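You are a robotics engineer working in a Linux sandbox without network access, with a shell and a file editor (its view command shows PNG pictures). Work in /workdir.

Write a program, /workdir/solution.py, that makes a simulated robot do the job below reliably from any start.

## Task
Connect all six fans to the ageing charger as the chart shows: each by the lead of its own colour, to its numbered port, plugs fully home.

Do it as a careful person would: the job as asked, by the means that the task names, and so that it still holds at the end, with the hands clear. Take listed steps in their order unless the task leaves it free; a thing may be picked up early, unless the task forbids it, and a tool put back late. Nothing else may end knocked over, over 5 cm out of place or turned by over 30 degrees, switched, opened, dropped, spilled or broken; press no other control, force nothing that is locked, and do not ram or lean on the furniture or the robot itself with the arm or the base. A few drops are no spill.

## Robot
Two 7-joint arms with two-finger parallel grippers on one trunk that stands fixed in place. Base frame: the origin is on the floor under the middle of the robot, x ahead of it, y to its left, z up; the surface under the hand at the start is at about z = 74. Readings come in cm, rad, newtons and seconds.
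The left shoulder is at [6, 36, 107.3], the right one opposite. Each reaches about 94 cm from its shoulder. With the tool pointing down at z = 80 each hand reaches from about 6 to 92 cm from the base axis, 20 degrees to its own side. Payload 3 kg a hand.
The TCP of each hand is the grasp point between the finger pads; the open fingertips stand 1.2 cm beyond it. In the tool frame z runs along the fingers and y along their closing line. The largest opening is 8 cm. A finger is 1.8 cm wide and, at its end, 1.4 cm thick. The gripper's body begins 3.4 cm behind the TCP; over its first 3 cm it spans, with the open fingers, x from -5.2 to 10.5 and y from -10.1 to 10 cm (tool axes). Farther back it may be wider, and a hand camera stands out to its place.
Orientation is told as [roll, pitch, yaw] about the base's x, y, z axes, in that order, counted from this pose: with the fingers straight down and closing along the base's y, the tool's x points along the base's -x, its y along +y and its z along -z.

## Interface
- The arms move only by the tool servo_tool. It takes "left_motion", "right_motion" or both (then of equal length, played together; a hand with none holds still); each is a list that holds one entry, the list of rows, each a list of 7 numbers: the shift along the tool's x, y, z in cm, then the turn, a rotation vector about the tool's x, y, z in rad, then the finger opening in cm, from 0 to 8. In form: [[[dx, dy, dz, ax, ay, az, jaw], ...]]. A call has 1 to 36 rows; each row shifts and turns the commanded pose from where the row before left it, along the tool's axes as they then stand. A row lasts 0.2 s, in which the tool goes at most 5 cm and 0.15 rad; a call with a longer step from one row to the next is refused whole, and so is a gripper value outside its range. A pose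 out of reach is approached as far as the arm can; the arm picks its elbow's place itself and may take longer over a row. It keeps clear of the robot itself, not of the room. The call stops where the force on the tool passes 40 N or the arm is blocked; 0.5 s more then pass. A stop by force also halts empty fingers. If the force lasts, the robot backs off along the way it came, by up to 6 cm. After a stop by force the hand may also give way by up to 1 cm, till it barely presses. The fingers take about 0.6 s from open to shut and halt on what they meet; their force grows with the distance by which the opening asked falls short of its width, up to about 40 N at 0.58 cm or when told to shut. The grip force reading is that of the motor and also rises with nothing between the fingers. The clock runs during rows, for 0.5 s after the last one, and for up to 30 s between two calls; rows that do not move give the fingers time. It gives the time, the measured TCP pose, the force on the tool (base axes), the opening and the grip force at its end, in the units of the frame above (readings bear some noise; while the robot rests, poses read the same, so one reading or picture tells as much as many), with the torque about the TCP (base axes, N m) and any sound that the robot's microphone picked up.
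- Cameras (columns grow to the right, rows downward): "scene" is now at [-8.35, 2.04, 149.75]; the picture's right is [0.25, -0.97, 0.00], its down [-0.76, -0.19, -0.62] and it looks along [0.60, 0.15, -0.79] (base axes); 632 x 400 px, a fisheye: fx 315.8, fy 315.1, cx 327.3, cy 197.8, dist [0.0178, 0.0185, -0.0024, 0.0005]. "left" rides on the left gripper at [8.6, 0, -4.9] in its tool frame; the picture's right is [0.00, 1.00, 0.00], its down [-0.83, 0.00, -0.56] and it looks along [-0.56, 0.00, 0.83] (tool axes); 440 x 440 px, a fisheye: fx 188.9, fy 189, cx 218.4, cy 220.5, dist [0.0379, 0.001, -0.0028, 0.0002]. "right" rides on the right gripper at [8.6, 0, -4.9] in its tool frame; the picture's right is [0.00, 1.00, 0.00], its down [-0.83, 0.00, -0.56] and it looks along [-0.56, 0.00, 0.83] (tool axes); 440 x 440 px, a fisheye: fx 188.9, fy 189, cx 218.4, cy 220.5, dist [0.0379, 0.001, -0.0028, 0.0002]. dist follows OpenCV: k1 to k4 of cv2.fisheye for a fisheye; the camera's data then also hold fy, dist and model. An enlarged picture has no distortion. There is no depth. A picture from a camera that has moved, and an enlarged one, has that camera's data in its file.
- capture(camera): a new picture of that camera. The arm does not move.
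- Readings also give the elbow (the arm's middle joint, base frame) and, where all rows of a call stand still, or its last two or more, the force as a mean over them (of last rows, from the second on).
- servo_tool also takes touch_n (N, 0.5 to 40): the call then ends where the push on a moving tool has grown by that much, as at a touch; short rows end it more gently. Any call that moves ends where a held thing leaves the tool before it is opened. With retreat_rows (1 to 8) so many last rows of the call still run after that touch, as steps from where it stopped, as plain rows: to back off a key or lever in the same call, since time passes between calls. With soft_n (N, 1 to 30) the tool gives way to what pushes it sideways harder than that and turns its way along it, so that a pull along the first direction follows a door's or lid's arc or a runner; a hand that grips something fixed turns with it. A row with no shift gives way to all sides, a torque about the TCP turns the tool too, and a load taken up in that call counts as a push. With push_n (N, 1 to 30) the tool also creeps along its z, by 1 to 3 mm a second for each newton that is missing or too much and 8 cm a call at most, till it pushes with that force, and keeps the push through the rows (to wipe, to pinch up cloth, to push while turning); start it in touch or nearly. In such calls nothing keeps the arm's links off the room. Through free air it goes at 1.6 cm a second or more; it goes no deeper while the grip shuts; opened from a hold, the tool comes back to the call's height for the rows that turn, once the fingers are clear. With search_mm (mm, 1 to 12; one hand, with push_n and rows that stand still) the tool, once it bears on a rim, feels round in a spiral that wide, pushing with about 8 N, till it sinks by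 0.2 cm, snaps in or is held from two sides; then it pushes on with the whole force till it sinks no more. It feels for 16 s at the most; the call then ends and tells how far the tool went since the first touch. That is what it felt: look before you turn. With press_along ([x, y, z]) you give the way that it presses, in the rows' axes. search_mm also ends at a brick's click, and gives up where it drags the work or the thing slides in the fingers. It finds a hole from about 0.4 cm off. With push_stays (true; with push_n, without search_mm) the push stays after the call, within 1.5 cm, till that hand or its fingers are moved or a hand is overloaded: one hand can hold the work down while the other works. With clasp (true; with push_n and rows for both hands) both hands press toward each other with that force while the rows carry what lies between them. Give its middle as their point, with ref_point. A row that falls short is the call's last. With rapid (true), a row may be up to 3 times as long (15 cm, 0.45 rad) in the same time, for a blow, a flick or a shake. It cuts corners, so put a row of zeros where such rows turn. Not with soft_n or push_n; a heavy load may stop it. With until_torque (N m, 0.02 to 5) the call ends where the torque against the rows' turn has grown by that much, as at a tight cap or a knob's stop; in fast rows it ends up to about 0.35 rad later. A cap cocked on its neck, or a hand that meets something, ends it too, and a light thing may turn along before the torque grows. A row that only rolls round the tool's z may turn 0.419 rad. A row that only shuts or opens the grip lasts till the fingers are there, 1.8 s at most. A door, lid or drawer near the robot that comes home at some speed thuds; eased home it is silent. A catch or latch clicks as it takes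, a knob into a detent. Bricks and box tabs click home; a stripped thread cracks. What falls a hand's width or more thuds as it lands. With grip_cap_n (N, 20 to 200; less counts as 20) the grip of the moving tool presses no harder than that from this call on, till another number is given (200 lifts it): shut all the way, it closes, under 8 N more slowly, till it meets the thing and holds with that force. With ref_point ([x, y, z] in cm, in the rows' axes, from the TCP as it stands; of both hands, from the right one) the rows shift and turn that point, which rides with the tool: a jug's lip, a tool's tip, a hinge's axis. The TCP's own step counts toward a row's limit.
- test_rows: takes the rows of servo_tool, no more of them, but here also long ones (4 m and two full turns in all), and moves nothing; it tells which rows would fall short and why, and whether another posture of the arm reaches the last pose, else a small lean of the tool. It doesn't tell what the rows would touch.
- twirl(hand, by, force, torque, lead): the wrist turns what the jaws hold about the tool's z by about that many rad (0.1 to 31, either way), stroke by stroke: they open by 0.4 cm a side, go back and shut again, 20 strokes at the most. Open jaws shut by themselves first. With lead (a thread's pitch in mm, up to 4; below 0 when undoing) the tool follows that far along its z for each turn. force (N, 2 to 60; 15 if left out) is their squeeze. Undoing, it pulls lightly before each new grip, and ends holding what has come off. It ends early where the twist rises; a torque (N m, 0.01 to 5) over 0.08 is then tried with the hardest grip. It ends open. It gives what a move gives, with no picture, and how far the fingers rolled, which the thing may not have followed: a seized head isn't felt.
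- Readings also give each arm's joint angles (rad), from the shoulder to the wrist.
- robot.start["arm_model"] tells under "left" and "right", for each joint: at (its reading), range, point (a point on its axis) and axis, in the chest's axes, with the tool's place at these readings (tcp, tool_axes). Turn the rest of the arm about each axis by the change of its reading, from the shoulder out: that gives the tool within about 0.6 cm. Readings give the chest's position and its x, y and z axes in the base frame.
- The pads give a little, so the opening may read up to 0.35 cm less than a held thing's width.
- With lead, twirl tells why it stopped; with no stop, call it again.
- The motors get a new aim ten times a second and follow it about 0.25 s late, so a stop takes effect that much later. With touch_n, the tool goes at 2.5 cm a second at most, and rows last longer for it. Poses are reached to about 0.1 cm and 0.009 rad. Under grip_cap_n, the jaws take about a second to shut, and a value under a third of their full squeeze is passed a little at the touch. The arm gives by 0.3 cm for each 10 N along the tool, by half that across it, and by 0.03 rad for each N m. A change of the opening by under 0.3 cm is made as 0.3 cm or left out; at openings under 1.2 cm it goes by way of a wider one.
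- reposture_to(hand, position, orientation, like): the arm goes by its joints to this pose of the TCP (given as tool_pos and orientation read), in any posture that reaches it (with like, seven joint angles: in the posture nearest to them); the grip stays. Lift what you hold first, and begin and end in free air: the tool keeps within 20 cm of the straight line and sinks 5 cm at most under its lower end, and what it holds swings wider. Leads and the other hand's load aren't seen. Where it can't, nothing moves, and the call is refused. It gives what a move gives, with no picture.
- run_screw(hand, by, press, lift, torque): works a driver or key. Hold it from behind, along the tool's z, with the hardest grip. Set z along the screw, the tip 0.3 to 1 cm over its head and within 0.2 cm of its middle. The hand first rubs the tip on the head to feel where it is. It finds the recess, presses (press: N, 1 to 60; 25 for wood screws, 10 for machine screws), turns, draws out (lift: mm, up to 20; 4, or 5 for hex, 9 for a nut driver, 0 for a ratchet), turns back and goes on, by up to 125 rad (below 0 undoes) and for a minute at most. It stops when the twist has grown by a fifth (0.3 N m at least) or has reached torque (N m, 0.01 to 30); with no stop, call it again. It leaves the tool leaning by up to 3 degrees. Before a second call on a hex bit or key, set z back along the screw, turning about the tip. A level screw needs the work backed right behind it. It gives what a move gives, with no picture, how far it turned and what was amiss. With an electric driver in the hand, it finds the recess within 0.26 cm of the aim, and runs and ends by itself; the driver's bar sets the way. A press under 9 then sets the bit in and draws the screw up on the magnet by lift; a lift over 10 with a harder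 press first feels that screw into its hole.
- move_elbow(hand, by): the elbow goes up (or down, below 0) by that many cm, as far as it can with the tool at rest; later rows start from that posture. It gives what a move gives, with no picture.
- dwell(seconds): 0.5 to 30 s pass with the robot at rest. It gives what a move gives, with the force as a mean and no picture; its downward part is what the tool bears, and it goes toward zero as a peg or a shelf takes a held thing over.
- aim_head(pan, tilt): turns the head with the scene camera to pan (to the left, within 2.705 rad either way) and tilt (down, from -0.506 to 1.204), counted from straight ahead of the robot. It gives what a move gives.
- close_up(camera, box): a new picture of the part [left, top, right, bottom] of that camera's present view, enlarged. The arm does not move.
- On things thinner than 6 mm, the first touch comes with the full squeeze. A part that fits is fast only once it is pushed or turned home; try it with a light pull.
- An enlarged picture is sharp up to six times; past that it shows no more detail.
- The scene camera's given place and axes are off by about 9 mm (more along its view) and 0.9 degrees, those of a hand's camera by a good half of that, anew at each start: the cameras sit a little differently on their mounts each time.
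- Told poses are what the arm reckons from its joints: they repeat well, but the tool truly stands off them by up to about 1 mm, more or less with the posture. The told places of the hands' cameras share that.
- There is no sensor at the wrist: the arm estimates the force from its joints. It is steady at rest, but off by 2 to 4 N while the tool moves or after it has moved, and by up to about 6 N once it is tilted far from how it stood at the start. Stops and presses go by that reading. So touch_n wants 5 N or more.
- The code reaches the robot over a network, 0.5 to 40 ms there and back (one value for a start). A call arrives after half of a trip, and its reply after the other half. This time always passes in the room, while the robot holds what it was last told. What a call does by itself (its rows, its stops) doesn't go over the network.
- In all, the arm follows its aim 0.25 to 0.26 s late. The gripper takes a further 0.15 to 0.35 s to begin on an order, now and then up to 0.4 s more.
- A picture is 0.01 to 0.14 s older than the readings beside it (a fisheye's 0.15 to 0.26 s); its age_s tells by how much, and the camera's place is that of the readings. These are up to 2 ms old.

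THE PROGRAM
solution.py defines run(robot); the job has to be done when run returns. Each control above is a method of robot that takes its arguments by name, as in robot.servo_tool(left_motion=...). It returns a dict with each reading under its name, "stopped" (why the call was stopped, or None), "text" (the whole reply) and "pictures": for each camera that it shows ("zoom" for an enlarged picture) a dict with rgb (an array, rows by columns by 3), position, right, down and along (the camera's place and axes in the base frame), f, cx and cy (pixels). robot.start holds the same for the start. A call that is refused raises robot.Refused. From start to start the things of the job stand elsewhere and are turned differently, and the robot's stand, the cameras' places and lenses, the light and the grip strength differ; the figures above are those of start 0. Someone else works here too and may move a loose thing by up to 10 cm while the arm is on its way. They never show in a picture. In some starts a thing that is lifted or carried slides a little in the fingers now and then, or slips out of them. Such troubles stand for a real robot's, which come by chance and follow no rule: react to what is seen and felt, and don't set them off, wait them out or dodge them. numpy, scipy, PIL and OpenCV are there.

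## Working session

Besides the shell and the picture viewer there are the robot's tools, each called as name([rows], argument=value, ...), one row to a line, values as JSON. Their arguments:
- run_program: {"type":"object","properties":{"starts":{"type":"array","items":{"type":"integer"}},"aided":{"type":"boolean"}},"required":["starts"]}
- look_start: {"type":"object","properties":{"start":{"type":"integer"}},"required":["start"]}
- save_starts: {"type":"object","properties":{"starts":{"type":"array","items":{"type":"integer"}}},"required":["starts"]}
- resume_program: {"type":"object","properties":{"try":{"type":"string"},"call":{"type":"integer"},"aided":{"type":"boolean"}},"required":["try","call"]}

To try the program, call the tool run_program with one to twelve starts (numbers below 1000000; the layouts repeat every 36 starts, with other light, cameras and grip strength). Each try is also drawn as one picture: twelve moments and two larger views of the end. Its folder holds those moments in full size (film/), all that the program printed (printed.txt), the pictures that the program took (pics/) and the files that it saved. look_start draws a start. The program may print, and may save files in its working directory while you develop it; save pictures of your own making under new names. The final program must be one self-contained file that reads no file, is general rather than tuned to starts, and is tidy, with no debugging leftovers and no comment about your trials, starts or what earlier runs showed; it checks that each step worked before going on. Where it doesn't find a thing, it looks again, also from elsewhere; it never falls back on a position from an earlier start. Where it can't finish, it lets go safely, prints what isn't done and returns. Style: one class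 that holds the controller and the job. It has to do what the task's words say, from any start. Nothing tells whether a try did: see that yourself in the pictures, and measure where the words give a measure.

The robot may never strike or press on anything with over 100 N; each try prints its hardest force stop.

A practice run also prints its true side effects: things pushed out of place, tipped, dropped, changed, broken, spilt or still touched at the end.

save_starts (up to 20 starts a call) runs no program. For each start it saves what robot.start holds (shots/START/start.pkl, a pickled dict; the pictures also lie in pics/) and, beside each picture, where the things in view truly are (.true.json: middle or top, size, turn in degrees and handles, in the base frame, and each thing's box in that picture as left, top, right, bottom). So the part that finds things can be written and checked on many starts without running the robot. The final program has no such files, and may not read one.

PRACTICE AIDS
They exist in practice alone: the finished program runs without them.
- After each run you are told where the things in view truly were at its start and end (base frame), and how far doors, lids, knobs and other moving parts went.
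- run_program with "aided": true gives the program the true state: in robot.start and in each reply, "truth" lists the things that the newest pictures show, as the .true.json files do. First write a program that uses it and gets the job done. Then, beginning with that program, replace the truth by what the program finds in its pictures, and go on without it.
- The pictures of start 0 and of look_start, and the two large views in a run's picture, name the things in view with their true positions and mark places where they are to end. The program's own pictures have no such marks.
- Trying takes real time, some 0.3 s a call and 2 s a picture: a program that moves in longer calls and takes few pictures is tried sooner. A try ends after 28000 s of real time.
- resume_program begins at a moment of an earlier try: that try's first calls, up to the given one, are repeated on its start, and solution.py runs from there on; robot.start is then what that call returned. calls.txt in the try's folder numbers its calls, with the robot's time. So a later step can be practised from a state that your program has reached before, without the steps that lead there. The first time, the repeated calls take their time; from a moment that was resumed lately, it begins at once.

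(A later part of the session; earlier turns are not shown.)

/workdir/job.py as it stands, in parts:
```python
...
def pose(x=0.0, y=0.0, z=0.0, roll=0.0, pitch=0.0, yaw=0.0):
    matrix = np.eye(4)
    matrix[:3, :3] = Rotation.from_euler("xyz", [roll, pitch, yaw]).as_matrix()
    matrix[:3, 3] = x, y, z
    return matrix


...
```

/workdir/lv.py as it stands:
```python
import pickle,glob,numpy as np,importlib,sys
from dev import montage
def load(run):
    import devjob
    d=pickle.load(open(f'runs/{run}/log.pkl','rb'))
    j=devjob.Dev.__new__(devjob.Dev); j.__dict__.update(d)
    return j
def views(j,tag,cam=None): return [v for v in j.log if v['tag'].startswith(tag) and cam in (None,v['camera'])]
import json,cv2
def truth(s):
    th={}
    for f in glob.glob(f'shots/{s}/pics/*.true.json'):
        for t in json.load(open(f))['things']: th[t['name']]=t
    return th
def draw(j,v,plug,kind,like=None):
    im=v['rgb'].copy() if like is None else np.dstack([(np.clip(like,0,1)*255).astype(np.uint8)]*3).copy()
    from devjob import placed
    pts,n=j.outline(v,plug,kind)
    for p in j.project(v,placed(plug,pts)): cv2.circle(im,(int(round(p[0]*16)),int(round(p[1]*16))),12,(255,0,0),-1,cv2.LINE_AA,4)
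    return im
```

```bash
cd /workdir && cat src/60_insert.py src/70_job.py; cat devtail.py t3.py build.sh mkres.py brief.py mv.py; cat tmp/g3.py
```

```text
    # ---------------------------------------------------------------- plugging in

    def holding(self, hand, kind):
        return -0.36 < self.state[hand + "_grip_width"] - PLUG_SIZE[kind][1] < 0.08

    def measure_held(self, hand, key, held, port):
        """Looks at the plug between the fingers and at its port; returns its pose in the hand (None if unsure) and the view."""
        kind = key[1]
        corners = self.box(self.hand_pose(hand) @ held, [-2.8, 2.2], [-1.6, 1.6], [-0.8, 0.8])
        view = self.close_up(hand, np.concatenate([corners, self.box(port, [0], [-1.2, 1.2], [-0.8, 0.8])]))
        fingers, gap = view["hand"], self.state[hand + "_grip_width"]

        def hidden(points):
            rays = view["pose"][:3, 3] + (points - view["pose"][:3, 3]) * np.linspace(0.6, 1, 60)[:, None, None]
            x, y, z = np.moveaxis(placed(inverse(fingers), rays), -1, 0)
            return ((np.abs(x) < 1.0) & (z > -1.3) & (np.abs(y) - gap / 2 > np.where(z < PAD_TOP, -0.1, 0.7))).any(0)

        like = self.likeness(view, fingers @ held, key)
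        if like is None:
            return None, view
        trust = np.array([0.15, 0.05, 0.04, 0.01 if gap < PLUG_SIZE[kind][1] - 0.05 else 0.1, 0.02, 0.005])
        plug, share = self.fit_plug([view], [like], fingers @ held, kind, trust, hidden)
        self.note("held", share, gap, (inverse(fingers) @ plug)[:3, 3], angles(inverse(fingers) @ plug), "prior", held[:3, 3], angles(held))
        self.note("keep", dict(held=held, fit=inverse(fingers) @ plug, key=key))
        return (inverse(fingers) @ plug if share > 0.4 else None), view

    def push_on(self, hand, at, firmly):
        """Pushes along the poses at(depth), if firmly then harder and harder till a plug snaps in; returns the depth reached."""
        def reached():
            return (self.hand_pose(hand) - at(0))[:3, 3] @ self.bench[:3, 0]

        self.move(hand, at(0.75), step=0.17, touch_n=27, settle=1, pressing=True)
        for depth in (1.0, 1.25, 1.45):
            if firmly and not self.snapped and -0.55 < reached() < 0.3:
                self.note("harder", reached(), self.force(hand)[0])
                self.move(hand, at(depth), step=0.17, settle=2, pressing=True)
        return reached()

    def push_in(self, hand, key, held, port):
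        """Pushes the held plug into the port from just before it; returns whether it is in far enough to stay."""
        metal = METAL[key[1]]
        goal = port @ pose(x=-PLUG_SIZE[key[1]][0] / 2) @ inverse(held)

        def at(depth):
            return pose(*port[:3, 0] * depth) @ goal

        self.move(hand, at(-metal - 0.5), step=0.8, settle=2)
        goal = pose(*(at(-metal - 0.5) - self.hand_pose(hand))[:3, 3] * [0, 1, 1]) @ goal
        self.move(hand, at(-metal - 0.3), step=0.17, settle=1, pressing=True)
        self.snapped = False
        reached = self.push_on(hand, at, True)
        self.note("push", [0.0, 0.0], (inverse(goal) @ self.hand_pose(hand))[:3, 3], self.force(hand), "snap" if self.snapped else None)
        stays = self.snapped
        if not stays and reached > -0.35 and key[1] == "wide":
            seen, _ = self.measure_held(hand, key, held, port)
            stays = seen is not None and reached + seen[0, 3] - held[0, 3] > -0.35
        self.move(hand, at(reached + 0.08 if stays else -metal - 1.5), step=0.5, settle=1, pressing=True)
        return stays

    def withdraw(self, hand, key):
        """Slides the fingers off the plug in its port, presses it home if it has not snapped in yet, and rises."""
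        width = PLUG_SIZE[key[1]][1]
        self.set_jaw(hand, max(self.state[hand + "_grip_width"] + 0.33, width + (0.2 if self.has_neighbour(key) else 0.6)))
        if self.has_neighbour(key) or not self.snapped:
            back = placed(inverse(self.behind(key, 0.9)), self.aim[hand][:3, 3])[0]
            self.move(hand, pose(*-self.bench[:3, 0] * back) @ self.aim[hand], step=0.4, settle=1, pressing=True)
            if not self.snapped:
                self.press_back(hand, key, True)
        self.move(hand, pose(z=1.5) @ self.aim[hand], self.raised(hand, SAFE_HEIGHT), step=2.5)

    def fit_to_push(self, key, held):
        roll, pitch, _ = angles(held)
        overlap = FINGER_WIDTH / 2 + PLUG_SIZE[key[1]][0] / 2 - held[0, 3]
        return abs(roll) < 0.22 and abs(pitch) < 0.2 and 0.15 < overlap < (0.65 if self.has_neighbour(key) else 2.3)

    def plug_in(self, hand, key, held):
        """Takes the held plug to its port and pushes it in; returns whether it is home."""
        kind = key[1]
        port = self.bench @ self.ports[key]
        standoff = port @ pose(x=-2.1 - METAL[kind] - PLUG_SIZE[kind][0] / 2)
        if self.move(hand, pose(z=1.5) @ self.aim[hand], self.raised(hand, CARRY_HEIGHT), lifted(standoff @ inverse(held), CARRY_HEIGHT), step=3):
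            return False
        for rise in (0.08, 0.25, -0.08):
            if self.move(hand, standoff @ inverse(held), step=1.5, settle=STILL) or not self.holding(hand, kind):
                return False
            held, view = self.measure_held(hand, key, held, port)
            if held is None or not self.fit_to_push(key, held):
                return False
            mouth = self.find_port(view, port[:3, 3], kind, (0.35, 0.3))
            self.note("mouth", None if mouth is None else mouth - port[:3, 3])
            shift = np.zeros(3) if mouth is None else mouth - port[:3, 3]
            if self.push_in(hand, key, held, pose(*shift) @ port @ pose(z=rise)):
                self.withdraw(hand, key)
                return True
        return False

    def behind(self, key, gap):
        """The pose of the hand with the fingers that far behind a plug in its port."""
        return self.home(key) @ pose(-PLUG_SIZE[key[1]][0] / 2 - FINGER_WIDTH / 2 - gap, 0, 0.8)

    def press_back(self, hand, key, firmly):
        """Presses on the back of a plug in its port, with a finger either side of its sleeve."""
        self.move(hand, self.behind(key, 0.9), step=0.4, settle=1, pressing=True)
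        self.set_jaw(hand, 0.72)
        self.snapped = False
        self.push_on(hand, lambda depth: self.behind(key, -depth), firmly)
        self.note("press", key, (inverse(self.behind(key, 0)) @ self.hand_pose(hand))[:3, 3], self.force(hand), "snap" if self.snapped else None)
        self.move(hand, self.behind(key, 0.7), step=0.6, settle=1, pressing=True)
        self.set_jaw(hand, 1.4)

    def press_home(self, hand, key, firmly):
        self.use(hand)
        self.presses[key] += 1
        before = self.behind(key, 1.2)
        if not (self.move(hand, self.raised(hand, SAFE_HEIGHT), lifted(before, SAFE_HEIGHT), before @ pose(z=2.5), jaw=1.6)
                or self.move(hand, before, step=0.4, touch_n=7, settle=1)):
            self.press_back(hand, key, firmly)
        self.move(hand, self.raised(hand, SAFE_HEIGHT), step=2.5)

    def seat_error(self, views, key):
        """How far a plug stands out of its port and how far it is askew, judged by its rear; None if it isn't there."""
        home, nose = self.home(key), [PLUG_SIZE[key[1]][0] / 2, 0, 0]
        likes = [self.likeness(view, home, key) for view in views]
        if any(like is None for like in likes):
            return None
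        for out in (0, 0.55):
            plug, share = self.fit_plug(views, likes, home @ pose(x=-out), key[1], np.array([0.3, 0.1, 0.1, 0.05, 0.1, 0.1]),
                                        lambda points: placed(inverse(home), points)[:, 0] > 0.3)
            front = placed(inverse(home) @ plug, nose) - nose
            self.note("seat", key, share, front, angles(inverse(home) @ plug))
            if share > 0.5 and np.abs(front[1:]).max() < 0.5:
                return -front[0], np.abs(angles(inverse(home) @ plug)[1:]).max()
        return None

    def check_group(self, keys, ports, distance, sides):
        """Looks at the plugs in a group of ports and notes those that need a press; returns those that it doesn't see."""
        middle = np.mean(ports, 0) - [1.5, 0, 0]
        hand = min(HANDS, key=lambda hand: self.overreach(hand, self.bench @ pose(*middle)))
        self.use(hand)
        views, unseen = [], []
        for aside in sides:
            self.hover(hand, placed(self.bench, [-distance, middle[1] + aside, 18]))
            views.append(self.close_up(hand, np.concatenate([self.box(self.home(key), [-3, 2], [-2, 2], [0]) for key in keys])))
        for key in keys:
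            error, leeway = self.seat_error(views, key), 0.04 * self.presses[key]
            if error is None:
                unseen.append(key)
            elif error[0] > 0.14 + leeway or error[1] > 0.06 + leeway:
                self.slack[key] = hand, error[0] > 0.14
        return unseen

    def check_ports(self):
        """Looks at all plugs that should be in, twice where in doubt, and forgets those that aren't."""
        self.slack, self.popped = {}, False
        for ports in (FAN_PORTS[:3], CHARGER_PORTS[:3], CHARGER_PORTS[3:], FAN_PORTS[3:]):
            keys = [key for key in self.seated if tuple(self.ports[key][:3, 3]) in ports]
            for distance, sides in ((6, (-4, 4)), (10, (-7, 7))):
                if keys:
                    keys = self.check_group(keys, ports, distance, sides)
            self.seated.difference_update(keys)

    # ---------------------------------------------------------------- the job

    def choose_hand(self, key):
        def cost(hand):
            grip = levelled(self.plugs[key], LAY_HEIGHT) @ pose(x=self.holds_for(key)[0])
            pick, port = self.overreach(hand, grip), self.overreach(hand, self.home(key))
            faults = 20 * (pick > 0.8) + 15 * (not self.wrist_turns(hand, grip)) + 10 * (not self.reaches_port(hand, key))
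            return faults + max(pick, port, -4) - 1.5 * (hand == self.active) + 0.01 * port

        return min(HANDS, key=cost)

    def hindrance(self, key, other):
        """How much plugging in one plug will drag another about, or hang a cable in the way of taking it."""
        port, plug = self.ports[key][:2, 3], inverse(self.bench) @ self.plugs[key]
        way = placed(plug, [-20, 0, 0])[:2] - port
        share = np.linspace(0, 1, 25)[:, None]
        cable = port + (1 - share) ** 2 * [-3, 0] + 2 * share * (1 - share) * [-13, 0] + share ** 2 * way * 22 / np.linalg.norm(way)
        grip = placed(inverse(self.bench) @ self.plugs[other], [-1, 0, 0])[:2]
        hangs = np.exp(-(np.linalg.norm(cable - grip, axis=1).min() / 3.5) ** 2) * np.interp(grip[0], [-14, -9], [2.5, 0.7])
        if key[0] == other[0]:
            drags = 0.13 * max(abs(port[1] - plug[1, 3]) - 5, 0) + 0.3 * (key[1] == "wide")
        else:
            drags = 0.3 * ((grip[1] - port[1]) * (grip[1] - plug[1, 3]) < 0)
        return hangs + drags * np.interp(grip[0], [-13, -7], [0.8, 1.5])

    def next_plug(self):
        """The first plug of the order that hangs the fewest cables over plugs that are still loose."""
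        keys = frozenset(key for key in self.plugs if self.attempts[key] < ATTEMPTS)
        hindrance = {pair: self.hindrance(*pair) for pair in itertools.permutations(keys, 2)}
        neighbours = {key: self.neighbours(key) for key in keys}

        def cost(first, rest):
            hemmed_in = len(neighbours[first] - rest) == 2
            return sum(hindrance[first, other] for other in rest - {first}) + 0.3 * hemmed_in + least(rest - {first})

        @functools.lru_cache(None)
        def least(rest):
            return min((cost(first, rest) for first in rest), default=0)

        return min(sorted(keys), default=None, key=lambda key: cost(key, keys) + 0.03 * (self.choose_hand(key) != self.active)
                   + 0.7 * max(self.attempts[key] - 3, 0))

    def search_table(self):
        """Looks over the table while a loose plug's place is unknown."""
        for hand in sorted(HANDS, key=lambda hand: hand != self.active):
            if len(self.plugs) + len(self.seated) < len(self.ports):
                self.map_leads(self.look_over(hand))

    def connect(self, key):
        """Makes one attempt at a plug: puts it in, or lays it where it is easier to take."""
        self.attempts[key] += 1
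        hand = self.choose_hand(key)
        self.use(hand)
        views = self.inspect(hand, key)
        if views is None:
            return
        if np.linalg.norm((self.plugs[key] - self.home(key))[:3, 3]) < 1:
            return self.seat(key)
        course, others = self.surroundings(views, key)
        self.note("keep", dict(plug=self.plugs[key], key=key, seated=set(self.seated)))
        grip = self.choose_grip(hand, key, course, others)
        if grip is None:
            return
        name, target, opening, direct = grip
        rest = levelled(target, LAY_HEIGHT) if direct else self.free_spot(hand, key, target)
        if not self.take(hand, key, target, opening, others):
            self.barred[key].add(name)
            return self.let_go(hand)
        lying = inverse(self.hand_pose(hand)) @ self.plugs[key]
        held = pose(lying[0, 3], 0, lying[2, 3], pitch=angles(lying)[1])
        self.note("took", self.state[hand + "_grip_width"], held[:3, 3])
        ready = direct and self.holding(hand, key[1]) and self.fit_to_push(key, held)
        if ready and self.plug_in(hand, key, held):
            return self.seat(key)
        self.barred[key] = self.barred[key] | {name} if direct else set()
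        if self.state[hand + "_grip_width"] < 0.12:
            del self.plugs[key]
            return self.let_go(hand)
        self.plugs[key] = levelled(rest @ inverse(levelled(target, LAY_HEIGHT)) @ self.plugs[key], 0.4)
        self.lay_down(hand, rest, CARRY_HEIGHT if ready else 3.0)

    def seat(self, key):
        self.seated.add(key)
        del self.plugs[key]

    def unfinished(self):
        return [key for key in itertools.product(COLOURS, ENDS) if key not in self.seated or key in self.slack]

    def work(self):
        """Presses home what is slack, plugs in all that is loose, and checks the ports."""
        for key, (hand, firmly) in self.slack.items():
            self.press_home(hand, key, firmly)
        self.search_table()
        while (key := self.next_plug()) is not None:
            self.note("=====", key)
            self.connect(key)
            if self.popped:
                self.check_ports()
            self.search_table()
        self.check_ports()

    def put_down(self, hand):
        """Leaves whatever the hand holds on the table before the bench."""
        if self.jaw[hand] == 0 and self.state[hand + "_grip_width"] > 0.12:
            self.move(hand, pose(*-2 * self.bench[:3, 0]) @ self.aim[hand], step=1)
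            self.lay_down(hand, levelled(self.aim[hand], LAY_HEIGHT), CARRY_HEIGHT)
        else:
            self.let_go(hand)

    def guarded(self, step):
        """Runs a step of the job; if that breaks off, the hand at work lets go safely."""
        try:
            return step()
        except Exception as trouble:
            self.note("TROUBLE", __import__("traceback").format_exc())
            print(f"A step broke off: {trouble!r}")
            if self.active:
                self.put_down(self.active)
            return False

    def run(self):
        if any(self.guarded(self.survey) for _ in range(3)):
            for _ in range(ROUNDS):
                if self.unfinished():
                    self.guarded(self.work)
        if self.active:
            self.park(self.active)
        for colour, kind in self.unfinished():
            print(f"Not done: the {colour} lead is not fully home in {'the charger' if kind == 'wide' else 'its fan'}.")
        if not self.unfinished():
            print("All six fans are connected as the chart shows.")


import pickle, time, zlib, base64, copy
np.set_printoptions(precision=3, suppress=True, linewidth=200)


class Dev(ChargerJob):
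    def __init__(self, robot):
        super().__init__(robot)
        self.calls = 0
        self.begin(robot)

    def begin(self, robot):
        self.robot, self.state = robot, robot.start
        self.log, self.snaps, self.tag = [], {}, ""
        self.out = open("notes.txt", "w")

    @classmethod
    def resumed(cls, robot, blob):
        job = cls.__new__(cls)
        job.__dict__.update(pickle.loads(zlib.decompress(base64.b64decode(blob))))
        job.begin(robot)
        return job

    def snap(self):
        data = {k: v for k, v in self.__dict__.items() if k not in ("robot", "note", "out", "log", "snaps", "state")}
        data["lens"] = {h: dict(l, rgb=np.zeros_like(l["rgb"])) for h, l in self.lens.items()}
        self.snaps[self.calls] = base64.b64encode(zlib.compress(pickle.dumps(data))).decode()

    def call(self, control, **arguments):
        self.calls += 1
        stopped = super().call(control, **arguments)
        if self.state.get("heard") and "snap" not in str(self.state["heard"]):
            self.note("heard", self.state["heard"])
        if stopped:
            self.note("stopped", stopped[:18], "LIMIT" if "limit" in stopped else "touch" if "as much" in stopped else stopped[18:150], arguments.get("touch_n"))
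            if "blocked" in stopped and self.active:
                self.note("joints", self.state[self.active + "_joint angles"], self.state[self.active + "_elbow"])
        return stopped

    def note(self, *items):
        if items[0] == "keep":
            return self.log[-1].update(items[1])
        if items[0] == "=====":
            self.tag = " ".join(items[1])
            self.snap()
        self.out.write(" ".join(map(str, [f"{self.state['t']:.0f} #{self.calls}", *[round(float(i), 3) if isinstance(i, (float, np.floating)) else i for i in items]])) + '\n')
        self.out.flush()

    def as_view(self, camera, picture):
        view = super().as_view(camera, picture)
        self.calls += 1
        self.log.append(dict(view, tag=self.tag, bench=self.bench, t=self.state["t"], call=self.calls, width=self.state.get(camera + "_grip_width")))
        return view

    def dump(self):
        data = {k: v for k, v in self.__dict__.items() if k not in ("robot", "note", "out")}
        pickle.dump(data, open("log.pkl", "wb"))


def run(robot):
    job = Dev(robot)
    t0 = time.time()
    try:
        job.tag = "survey"
        job.run()
        job.tag = "end"
        job.close_up("scene", job.box(job.bench, [-30, 5], [-36, 36], [0]), job.capture("scene"))
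        print("seated", len(job.seated), "attempts", sum(job.attempts.values()), "real", round(time.time() - t0))
    finally:
        job.dump()
#!/bin/bash
# build.sh [tail]  -> job.py (always) and solution.py (job.py + dev tail + tail)
cd /workdir; cat src/*.py > job.py; cat job.py devtail.py > devjob.py; cat devjob.py $1 > solution.py
# mkres.py run call tail : build a resume program
import sys,pickle,subprocess,glob
run,call,tail=sys.argv[1],int(sys.argv[2]),sys.argv[3]
d=pickle.load(open(f'runs/{run}/log.pkl','rb'))
print(sorted(d['snaps']))
open('tmp/tail.py','w').write(f'\nBLOB = "{d["snaps"][call]}"\n'+open(tail).read())
subprocess.run(['./build.sh','tmp/tail.py'])
# brief.py run : one line per attempt
import sys,re,glob
ALL='-a' in sys.argv
def show(cur):
    t=' '.join(cur)
    if t and (ALL or re.search(r'FAIL|\+|lay|\[|seat|NOMOUTH|down',t) or not t.endswith('ok')): print(t)
for run in [a for a in sys.argv[1:] if a!='-a']:
    if '_' not in run: run=sorted(glob.glob(f'runs/*_start{run}'))[-1][5:]
    print('##',run); cur=[]
    def num(t): return [float(x) for x in re.findall(r"-?\d+\.\d*(?:e-?\d+)?",t)]
    def f(t,idx,d=2):
        v=num(t); return ' '.join(f"{v[i]:.{d}f}" for i in idx if i<len(v))
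    for l in open(f'runs/{run}/notes.txt'):
        w=l.split()
        if len(w)<3 or not w[1].startswith('#'): continue
        k=w[2]; rest=' '.join(w[3:]).replace('np.float64','').replace('np.','')
        if k=='=====':
            show(cur)
            cur=[w[1],re.sub(r"[(),']",'',rest).replace('narrow','N').replace('wide','W')]
        elif k=='inspect': cur.append(f"{w[5][0].upper()} s{f(rest,[0])} @{f(rest,[1,2,3],1)} rpy {f(rest,[4,5,6],1)}")
        elif k=='grip': cur.append(f"| g {f(rest,[0,1,2],1)}{'' if 'True' in rest else ' INDIRECT'}"+(f" skew{f(rest,[6],1)}" if len(num(rest))>6 and abs(num(rest)[6])>.1 else ''))
        elif k=='entry': cur+=[] if rest=='None' else [f"entry {f(rest,[0,1],1)}"]
        elif k=='down': cur+=[f"down {f(rest,[3,4,5])}"] if max(abs(x) for x in num(rest)[3:])>0.12 else []
        elif k=='took': cur.append(f"w{f(rest,[0])}")
        elif k=='held': cur.append(f"| h s{f(rest,[0])} {f(rest,[2,4])} rp {f(rest,[5,6])}")
        elif k=='mouth': cur+=['NOMOUTH'] if rest=='None' else []
        elif k=='push': cur.append(f"| p {f(rest,[2])} "+('ok' if 'snap' in rest else 'FAIL'))
        elif k=='press': cur.append(f"[press {w[3][2:5]}{w[4][1]} {f(rest,[0])}{' snap' if 'snap' in rest else ''}]")
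        elif k=='harder': cur.append('+')
        elif k=='anchor': cur.append(f"anchor {f(rest,[0,1,2],0)}{' tangled' if 'True' in rest else ''}")
        elif k=='lay': cur.append(f"| lay {f(rest,[0,1,3],1)}")
        elif k=='seat':
            v=num(rest)
            if v[0]<0.7 or abs(v[1])>0.14 or max(abs(v[5]),abs(v[6]))>0.125: cur.append(f"\n     {w[1]} seat {w[3][2:-2]} {w[4][1]} s{f(rest,[0,1,2,3,5,6])}")
        elif k in('calibrate','fans'): pass
        else: cur.append(f"[{w[1]} {k} {rest[:70]}]".replace('stopped stopped in','stop'))
    show(cur)
# mv.py run size cols call,call,... | tagprefix[:slice]
import sys,pickle,numpy as np,cv2,glob,os
from PIL import Image
run,size,cols,sel=sys.argv[1],int(sys.argv[2]),int(sys.argv[3]),sys.argv[4]
if '_' not in run: run=sorted(glob.glob(f'runs/*_start{run}'))[-1][5:]
calls=[l.split() for l in open(f'runs/{run}/calls.txt')]
pics=sorted(glob.glob(f'runs/{run}/pics/*.png'),key=lambda f:int(os.path.basename(f).split('_')[0]))
pics=[f for f in pics if not os.path.basename(f).startswith('000')]
shots=[int(c[0]) for c in calls if c[3] in('close_up','capture')]
by=dict(zip(shots[-len(pics):],pics))
want=[]
for s in sel.split(','):
    if '-' in s: a,b=map(int,s.split('-')); want+=[c for c in by if a<=c<=b]
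    else: want.append(max(c for c in by if c<=int(s)))
ims=[]
for c in want:
    im=np.array(Image.open(by[c]).convert('RGB')); k=size/max(im.shape[:2])
    im=cv2.resize(im,None,fx=k,fy=k,interpolation=cv2.INTER_AREA if k<1 else cv2.INTER_CUBIC)
    cv2.putText(im,str(c),(4,14),0,0.5,(255,255,0),1,cv2.LINE_AA); ims.append(im)
from dev import montage
montage(ims,'tmp/m.png',cols=cols); print(run,want,len(shots),len(pics))
# refit all inspections in a run
from lv import *
from devjob import *
import sys,re
for run in sys.argv[1:]:
  j=load(run); j.note=lambda *a:None
  for line in open(f'runs/{run}/notes.txt'):
    m=re.match(r"\d+ #(\d+) inspect \('(\w+)', '(\w+)'\) \w+ (\S+) (.*)",line)
    if not m: continue
    c=int(m[1]); key=(m[2],m[3])
    i=[k for k,v in enumerate(j.log) if v['call']==c][0]
    vs=j.log[i-2:i+1]; j.bench=vs[0]['bench']; j.seated=vs[2].get('seated',set())
    for v in vs: j.read_table(v)
    mid=j.on_plane(vs[0],np.array(vs[0]['rgb'].shape[1::-1])/2,j.bench[:3,3],j.bench[:3,2])
    j.plugs[key]=pose(*mid); ok=j.spot_near(vs[0],key,7.5); plug,sh=j.fit_lying(vs,j.plugs[key],key)
    old=np.array([float(x) for x in re.findall(r"-?\d+\.\d*",m[5])]); new=np.r_[placed(inverse(j.bench),plug[:3,3]),angles(plug)]
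    if np.abs(old-new).max()>0.06 or sh<0.8: print(c,key,ok,m[4],round(sh,2),old,new)
```

```bash
cd /workdir && ./build.sh t3.py && nproc && time PYTHONPATH=$PYTHONPATH:. timeout 560 python3 tmp/g3.py 024_start3 024_start13 2>&1 | tail -60
```

```text
2
233 ('white', 'narrow') True 0.765 0.77 [ -0.832 -13.695   0.389   0.062  -0.005   1.159] [ -0.832 -13.695   0.389   0.062  -0.005   1.159]
256 ('white', 'narrow') True 0.783 0.77 [ -3.474 -11.482   0.396  -0.012   0.002   0.849] [ -3.54  -11.467   0.536  -0.879  -0.053   0.874]
334 ('white', 'narrow') True 0.432 0.71 [-14.559  -5.535   0.839  -1.023  -0.264  -0.353] [-14.075  -5.835   0.798  -1.424   0.073  -0.27 ]
357 ('white', 'narrow') True 0.0 0.0 [-22.5   -11.2     0.5     0.      0.     -1.745] [-22.525 -11.449   0.5     0.      0.      1.466]
368 ('white', 'narrow') True 0.0 0.0 [-22.45  -11.1     0.5     0.      0.     -1.745] [-22.513 -11.484   0.5     0.      0.      1.466]
379 ('white', 'narrow') True 0.0 0.0 [-22.45  -11.1     0.5     0.      0.     -1.745] [-22.521 -11.524   0.5     0.      0.      1.466]
390 ('white', 'narrow') True 0.0 0.0 [-22.45  -11.1     0.5     0.      0.     -1.745] [-22.473 -11.249   0.5     0.      0.      1.466]
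401 ('white', 'narrow') True 0.0 0.0 [-22.45  -11.1     0.5     0.      0.     -1.745] [-22.554 -11.478   0.5     0.      0.      1.466]
144 ('yellow', 'narrow') True 1.0 0.54 [-12.952  17.971   0.393   0.02   -0.002   0.151] [-13.058  18.058   0.589  -1.152  -0.113   0.213]
168 ('green', 'narrow') True 1.0 0.84 [-6.512  9.323  0.399  0.017  0.001 -0.514] [-6.49   9.357  0.303  0.882  0.05  -0.492]
393 ('pink', 'narrow') True 0.243 0.0 [-11.971 -12.977   2.792  -0.214  -0.412  -0.363] [ -9.549 -14.183   0.5     0.      0.     -0.769]
423 ('pink', 'narrow') True 1.0 1.0 [-13.879 -25.581   0.736   1.022  -0.007  -0.646] [-13.891 -25.58    0.753   1.089  -0.001  -0.645]
440 ('pink', 'narrow') True 0.758 1.0 [-12.996 -25.488   0.692   0.912  -0.022  -0.789] [-12.98  -25.465   0.682   1.321   0.008  -0.764]
457 ('pink', 'narrow') True 0.735 1.0 [-12.151 -25.647   0.682   0.938  -0.022  -0.802] [-12.142 -25.637   0.682   1.272   0.004  -0.784]
473 ('pink', 'narrow') True 0.835 1.0 [-11.556 -25.566   0.728   0.966  -0.025  -0.784] [-11.539 -25.557   0.71    1.249   0.003  -0.766]
490 ('pink', 'narrow') True 0.759 0.98 [-10.76  -25.469   0.689   0.962  -0.026  -0.777] [-10.756 -25.47    0.682   1.241   0.006  -0.764]
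507 ('pink', 'narrow') True 0.869 1.0 [ -9.981 -25.174   0.698   1.02   -0.021  -0.709] [ -9.971 -25.165   0.683   1.233   0.006  -0.697]
524 ('pink', 'narrow') True 1.0 1.0 [ -9.179 -24.819   0.679   1.028  -0.014  -0.64 ] [ -9.176 -24.817   0.667   1.16    0.013  -0.631]
540 ('pink', 'narrow') True 0.897 1.0 [ -8.569 -24.239   0.729   1.038  -0.018  -0.577] [ -8.559 -24.229   0.707   1.213  -0.001  -0.567]
557 ('pink', 'narrow') True 0.735 0.52 [ -7.803 -23.571   0.66   -0.524  -0.159   2.742] [ -9.361 -23.281   1.768  -0.95    0.017  -0.296]
623 ('white', 'narrow') True 0.621 0.49 [ -1.    -21.353   4.756   0.023   0.263   0.033] [ -1.172 -21.235   5.155   1.78   -0.119   0.081]
694 ('blue', 'wide') True 0.0 0.0 [-12.6     3.15    0.5     0.      0.     -1.605] [-12.141   4.8     0.5     0.      0.      1.467]
705 ('blue', 'wide') True 0.26 0.0 [-12.524   2.881   1.203  -0.473   0.086  -1.628] [-12.139   4.786   0.5     0.      0.      1.467]
716 ('blue', 'wide') True 0.247 0.0 [-12.505   3.201   1.205  -0.448   0.134  -1.61 ] [-12.131   4.814   0.5     0.      0.      1.467]
737 ('blue', 'wide') False 0.167 0.0 [-12.627   2.786   1.404  -0.431   0.225   1.643] [-13.429   1.13    0.      0.      0.      0.   ]
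758 ('blue', 'wide') True 0.0 0.0 [-12.55    3.2     0.5     0.      0.     -1.605] [-12.195   4.86    0.5     0.      0.      1.467]
770 ('white', 'narrow') True 1.0 0.89 [ -1.519 -23.287   0.378  -0.018   0.009  -0.546] [ -1.55  -23.232   0.489  -0.559  -0.049  -0.529]
779 ('blue', 'wide') True 0.263 0.0 [-12.512   2.914   1.219  -0.509   0.112  -1.609] [-12.175   4.819   0.5     0.      0.      1.467]
800 ('blue', 'wide') True 0.254 0.0 [-12.525   2.856   1.208  -0.504   0.081  -1.628] [-12.205   4.858   0.5     0.      0.      1.467]
821 ('blue', 'wide') True 0.252 0.0 [-12.504   3.225   1.221  -0.46    0.155  -1.6  ] [-12.189   4.831   0.5     0.      0.      1.467]
833 ('white', 'narrow') True 1.0 0.93 [ -1.533 -23.275   0.392  -0.007   0.011  -0.547] [ -1.571 -23.197   0.543  -0.68   -0.039  -0.524]
842 ('blue', 'wide') True 0.241 0.0 [-12.547   2.81    1.234  -0.479   0.046  -1.654] [-12.225   4.816   0.5     0.      0.      1.467]
real	0m34.671s
user	0m33.798s
sys	0m1.046s
```

```bash
cd /workdir && python3 brief.py -a 024_start3 024_start13 | cut -c1-330; python3 -c "
import numpy as np
from job import *
plug=pose(roll=0.5)
print(np.abs(plug[2, [[2, 1], [1, 2]]]) @ [1.6,0.8] / np.hypot(*plug[2, 1:3]))
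"
```

```text
## 024_start3
#31 purple N R s1.00 @-7.4 -4.6 0.4 rpy 0.0 -0.0 -0.2 | g -0.0 -0.8 0.1 w1.08 | h s1.00 0.74 -0.91 rp -0.00 -0.01 | p 0.21 ok
#51 purple W R s1.00 @-7.5 -0.6 0.5 rpy -0.0 0.0 -0.2 | g -0.0 -1.1 0.1 w1.51 | h s1.00 1.18 -0.92 rp 0.00 -0.00 | p 0.08 ok
#71 pink W R s0.99 @-16.6 -21.9 0.5 rpy 0.1 0.1 -0.4 | g 1.3 -1.8 0.1 w1.48 | h s0.97 1.75 -0.92 rp -0.00 -0.02 | p 0.05 ok
#92 yellow W R s1.00 @-12.9 12.6 0.4 rpy -0.0 0.0 0.0 | g -0.0 -1.8 0.1 w1.51 | h s1.00 1.89 -0.90 rp -0.00 -0.02 | p 0.13 ok
#113 yellow N L s1.00 @-12.7 16.7 0.3 rpy -0.0 0.0 0.1 | g -0.0 -0.8 0.1 w1.11 | h s1.00 0.72 -0.94 rp 0.00 -0.02 | p 0.20 ok
#134 green N L s1.00 @-6.7 7.2 0.3 rpy 0.0 -0.0 0.2 | g 0.2 -1.2 0.1 w1.08 | h s1.00 1.17 -1.06 rp 0.00 -0.01 | p 0.24 ok
#154 green W R s0.99 @-5.8 3.2 0.4 rpy -0.0 0.0 0.2 | g 0.3 -1.1 0.1 skew-0.1 w1.53 | h s0.97 1.25 -0.90 rp 0.00 0.00 | p 0.12 ok
#175 white W R s0.89 @-7.0 -9.9 0.5 rpy 0.1 0.0 0.6 | g 0.3 -1.8 0.1 entry -0.0 -0.0 w1.51 | h s0.96 1.79 -0.84 rp -0.00 0.01 | p 0.12 ok
#201 pink N R s1.00 @-15.3 -26.5 0.4 rpy 0.0 0.0 -0.8 | g -0.0 -0.8 0.1 w1.11 | h s1.00 0.88 -0.86 rp -0.00 -0.01 | p 0.20 ok
#221 white N
#225 white N R s0.77 @-0.8 -13.7 0.4 rpy 0.1 -0.0 1.2 | g 4.8 -7.0 0.1 INDIRECT skew-1.2 w0.18 | lay -8.2 -11.2 0.3
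#244 white N
#248 white N R s0.78 @-3.5 -11.5 0.4 rpy -0.0 0.0 0.8 | g 3.5 -6.0 0.1 INDIRECT skew-0.3 w0.20 | lay -14.5 -1.2 0.3
#267 blue W
#272 blue W R s1.00 @-9.0 26.5 0.4 rpy 0.0 0.0 -0.3 | g -0.0 -1.8 0.1 entry 1.0 -0.0 w1.51 | h s1.00 1.79 -0.89 rp 0.00 -0.03 | p 0.14 ok
#300 blue N L s1.00 @-7.2 29.9 0.3 rpy -0.0 0.0 0.3 | g -0.0 -0.8 0.1 w1.11 | h s1.00 0.76 -0.96 rp 0.00 -0.02 | p 0.17 ok
#321 white N
#326 white N R s0.43 @-14.6 -5.5 0.8 rpy -1.0 -0.3 -0.4 | g 3.1 0.9 0.4 INDIRECT w0.59 | lay -23.2 -14.8 -0.3 [#342 stop row 2 ( touch 7]
#345 white N
#349 white N R s0.00 @-22.5 -11.2 0.5 rpy 0.0 0.0 -1.7
#360 white N R s0.00 @-22.4 -11.1 0.5 rpy 0.0 0.0 -1.7
#371 white N R s0.00 @-22.4 -11.1 0.5 rpy 0.0 0.0 -1.7
#382 white N R s0.00 @-22.4 -11.1 0.5 rpy 0.0 0.0 -1.7
#393 white N R s0.00 @-22.4 -11.1 0.5 rpy 0.0 0.0 -1.7 
     #422 seat purple n s1.00 -0.30 -0.08 0.10 0.02 -0.00 [#426 stop row 10 touch 24] [press purw 0.05] [press purn 0.11]
## 024_start13
#33 white N
#38 white W L s1.00 @-11.4 -13.7 0.4 rpy 0.0 0.0 0.4 | g -0.0 -1.1 0.1 w1.51 | h s0.96 1.24 -0.88 rp -0.01 0.01 | p 0.18 ok
#59 purple N R s1.00 @-9.9 -8.0 0.3 rpy 0.0 -0.0 0.1 | g -0.0 -0.8 0.1 w1.12 | h s1.00 0.98 -1.01 rp -0.00 -0.03 [#77 stop row 12 touch 27] | p -0.22 FAIL | h s0.91 0.97 -0.98 rp -0.00 -0.07 [#82 stop row 13 touch 27] | p -0.17 FAIL | h s0.68 1.05 -0.95 rp -0.00 -0.08 | p 0.54 ok
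#90 purple W R s0.97 @-10.3 -3.9 0.4 rpy 0.0 0.0 -0.0 | g -0.0 -1.1 0.1 entry 0.0 -0.5 w1.51 | h s1.00 1.17 -0.83 rp -0.00 -0.01 | p 0.13 ok
#116 yellow W R s1.00 @-12.5 14.0 0.4 rpy -0.0 0.0 0.1 | g 2.8 -0.5 0.4 INDIRECT w1.48 | lay -13.5 3.5 -0.3
#135 yellow N L s1.00 @-13.0 18.0 0.4 rpy 0.0 -0.0 0.2 | g -0.0 -0.8 0.1 w1.09 | h s1.00 0.78 -0.98 rp 0.00 -0.01 | p 0.26 ok
#156 yellow W
#160 green N L s1.00 @-6.5 9.3 0.4 rpy 0.0 0.0 -0.5 | g -0.0 -0.8 0.1 w1.09 | h s1.00 0.79 -0.97 rp -0.00 -0.01 | p 0.27 ok
#180 yellow W L s1.00 @-12.4 3.5 0.5 rpy 0.0 0.0 -1.0 | g -0.0 -1.8 0.1 w1.51 | h s1.00 1.91 -0.83 rp 0.00 -0.02 | p 0.20 ok
#201 green W L s1.00 @-8.5 5.9 0.4 rpy -0.0 0.0 -0.5 | g 0.3 -1.1 0.1 skew0.1 w1.51 | h s0.92 1.37 -0.90 rp 0.00 -0.00 | p 0.18 ok
#221 pink W
#226 pink W R s1.00 @-12.6 -21.9 0.4 rpy -0.0 0.0 -0.1 | g 2.6 0.9 0.1 INDIRECT w1.51 | lay -7.8 -23.0 -0.1
#245 pink W R s1.00 @-7.7 -23.0 0.4 rpy -0.0 0.0 -0.2 | g 0.5 -1.8 0.1 w1.51 | h s1.00 1.90 -0.95 rp -0.00 -0.02 | p 0.18 ok
#266 pink N
#270 white N
#274 white N R s0.84 @-6.0 -16.2 0.6 rpy 0.0 0.1 -0.7 | g 2.6 -0.5 0.1 INDIRECT skew0.3 entry -0.0 -0.0 w1.09 | lay -7.2 -21.0 -0.3
#299 white N R s1.00 @-6.6 -21.5 0.4 rpy -0.0 -0.0 -0.9 | g 3.3 -1.2 0.1 INDIRECT skew0.6 w1.12 | lay -6.8 -26.0 -0.3
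#318 blue W L s0.99 @-8.3 27.4 0.4 rpy 0.1 0.0 -0.5 | g -0.0 -1.8 0.1 w1.51 | h s1.00 1.85 -0.81 rp -0.00 -0.02 [#336 stop row 15 touch 27] | p -0.24 FAIL | h s0.94 1.84 -0.75 rp -0.01 -0.10 [#341 stop row 8 ( touch 24] [press bluw -0.50]
#344 blue N L s1.00 @-5.9 30.5 0.4 rpy -0.0 0.0 0.2 | g 0.3 -0.8 0.1 skew-0.1 w1.09 | h s1.00 0.79 -0.94 rp 0.00 -0.01 | p 0.28 ok
#364 white N R s1.00 @-6.8 -26.2 0.4 rpy 0.0 -0.0 -0.9 | g 0.8 -1.2 0.1 skew0.3 w1.09 | h s0.89 1.28 -0.97 rp -0.00 -0.01 | p 0.21 ok
#385 pink N R s0.24 @-12.0 -13.0 2.8 rpy -0.2 -0.4 -0.4
#396 pink N R s1.00 @-10.7 -23.8 0.9 rpy 0.0 0.4 -2.0 | g 3.9 -7.0 0.1 INDIRECT skew0.7 w0.20 | lay -12.8 -24.5 -0.3
#415 pink N R s1.00 @-13.9 -25.6 0.7 rpy 1.0 -0.0 -0.6 | g -0.0 -0.8 0.1 w0.65 | lay -13.9 -25.6 -0.6 [#428 stop row 9 ( LIMIT None] [#429 stop row 2 ( LIMIT 7]
#432 pink N R s0.76 @-13.0 -25.5 0.7 rpy 0.9 -0.0 -0.8 | g -0.0 -0.8 0.1 w0.65 | lay -13.0 -25.5 -0.8 [#445 stop row 10 LIMIT None] [#446 stop row 3 ( LIMIT 7]
#449 pink N R s0.73 @-12.2 -25.6 0.7 rpy 0.9 -0.0 -0.8 | g -0.0 -0.8 0.1 down 0.03 0.06 -0.13 w0.65 | lay -12.2 -25.6 -0.8 [#462 stop row 9 ( LIMIT None] [#463 stop row 2 ( touch 7] [#464 stop row 1 ( LIMIT None]
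#465 pink N R s0.83 @-11.6 -25.6 0.7 rpy 1.0 -0.0 -0.8 | g -0.0 -0.8 0.1 w0.65 | lay -11.6 -25.6 -0.8 [#478 stop row 9 ( LIMIT None] [#479 stop row 2 ( touch 7]
#482 pink N R s0.76 @-10.8 -25.5 0.7 rpy 1.0 -0.0 -0.8 | g -0.0 -0.8 0.1 w0.65 | lay -10.8 -25.5 -0.8 [#495 stop row 9 ( LIMIT None] [#496 stop row 1 ( LIMIT 7]
#499 pink N R s0.87 @-10.0 -25.2 0.7 rpy 1.0 -0.0 -0.7 | g -0.0 -0.8 0.1 w0.65 | lay -10.0 -25.2 -0.7 [#512 stop row 10 LIMIT None] [#513 stop row 3 ( LIMIT 7]
#516 pink N R s1.00 @-9.2 -24.8 0.7 rpy 1.0 -0.0 -0.6 | g -0.0 -0.8 0.1 w0.65 | lay -9.2 -24.8 -0.6 [#529 stop row 10 LIMIT None] [#530 stop row 2 ( touch 7] [#531 stop row 1 ( LIMIT None] [#532 stop row 3 ( right hand): the arm was blocked; the commanded pos]
#532 pink N [#533 stop row 2 ( right hand): the arm was blocked; the commanded pos] R s0.90 @-8.6 -24.2 0.7 rpy 1.0 -0.0 -0.6 | g -0.0 -0.8 0.1 w0.65 | lay -8.6 -24.2 -0.6 [#545 stop row 9 ( right hand): the arm was blocked; the commanded pos] [#546 stop row 2 ( right hand): the arm was blocked; the commanded pos] [#549 stop row
#549 pink N [#550 stop row 2 ( right hand): the arm was blocked; the commanded pos] [#552 stop row 2 ( right hand): the arm was blocked; the commanded pos] [#554 stop row 2 ( right hand): the arm was blocked; the commanded pos] [#556 stop row 2 ( right hand): the arm was blocked; the commanded pos] R s0.73 @-7.8 -23.6 0.7 rpy -0
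     #566 seat blue w s1.00 -0.45 0.02 -0.08 -0.06 -0.02 [#568 stop row 2 ( right hand): the arm was blocked; the commanded pos] [#570 stop row 2 ( right hand): the arm was blocked; the commanded pos] 
     #571 seat yellow w s0.93 -0.32 -0.09 0.09 0.01 -0.03 [#572 stop row 2 ( right hand): the arm was blocked; the commanded pos] [#574 stop row 2 ( right hand): the arm was blocked; the commanded pos] 
     #575 seat white n s0.29 -0.56 0.29 -0.05 -0.08 0.01 [#576 stop row 2 ( right hand): the arm was blocked; the commanded pos] [press whiw 0.04] [press bluw 0.66] [press purw 0.10] [press yelw 0.10] [press purn 0.11]
#615 white N R s0.62 @-1.0 -21.4 4.8 rpy 0.0 0.3 0.0 | g -0.0 -0.8 0.1 w1.11 [#628 heard pop] | h s0.35 0.82 -1.01 rp 0.00 -0.00 | lay -1.0 -21.4 0.0 [#632 fell short right [-0.022 0.101 0.624] [ 0. -0.003 -0. ] [-3.3 -1.1 9.8]] [#633 stop row 4 ( touch 7] [#637 stop row 11 (right hand): the arm was blocked; the commanded pos]
#657 blue W [#658 stop row 10 (right hand): the arm was blocked; the commanded pos] [#660 fell short left [-0.071 -0.356 0.603] [-0.008 -0.003 -0.013] [-0.2 0. 0.6]] L s1.00 @-3.6 4.1 0.4 rpy 0.0 0.0 -0.3 | g 3.4 -5.0 0.1 INDIRECT skew-0.1 entry 0.0 -0.5 w0.23 | lay -9.5 -4.5 -0.3
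#682 blue W
#686 blue W L s0.00 @-12.6 3.1 0.5 rpy 0.0 0.0 -1.6
#697 blue W L s0.26 @-12.5 2.9 1.2 rpy -0.5 0.1 -1.6
#708 blue W L s0.25 @-12.5 3.2 1.2 rpy -0.4 0.1 -1.6
#719 white N R s1.00 @-1.5 -23.3 0.4 rpy -0.0 0.0 -0.5 | g  INDIRECT
#728 blue W [#729 stop row 11 (right hand): the arm was blocked; the commanded pos] [#730 stop row 3 ( right hand): the arm was blocked (forearm on someth] L s0.17 @-12.6 2.8 1.4 rpy -0.4 0.2 1.6 [#738 stop row 5 ( right hand): the arm was blocked (forearm on someth]
#740 white N R s1.00 @-1.5 -23.3 0.4 rpy -0.0 0.0 -0.5 | g  INDIRECT
#749 blue W L s0.00 @-12.6 3.2 0.5 rpy 0.0 0.0 -1.6
#761 white N R s1.00 @-1.5 -23.3 0.4 rpy -0.0 0.0 -0.5 | g  INDIRECT
#770 blue W L s0.26 @-12.5 2.9 1.2 rpy -0.5 0.1 -1.6
#782 white N R s1.00 @-1.6 -23.3 0.4 rpy -0.0 0.0 -0.5 | g  INDIRECT
#791 blue W L s0.25 @-12.5 2.9 1.2 rpy -0.5 0.1 -1.6
#803 white N R s1.00 @-1.5 -23.3 0.4 rpy -0.0 0.0 -0.5 | g  INDIRECT
#812 blue W L s0.25 @-12.5 3.2 1.2 rpy -0.5 0.2 -1.6
#824 white N R s1.00 @-1.5 -23.3 0.4 rpy -0.0 0.0 -0.5 | g  INDIRECT
#833 blue W L s0.24 @-12.5 2.8 1.2 rpy -0.5 0.0 -1.7 [press grew 0.04]
[1.78767253 1.46914691]
```

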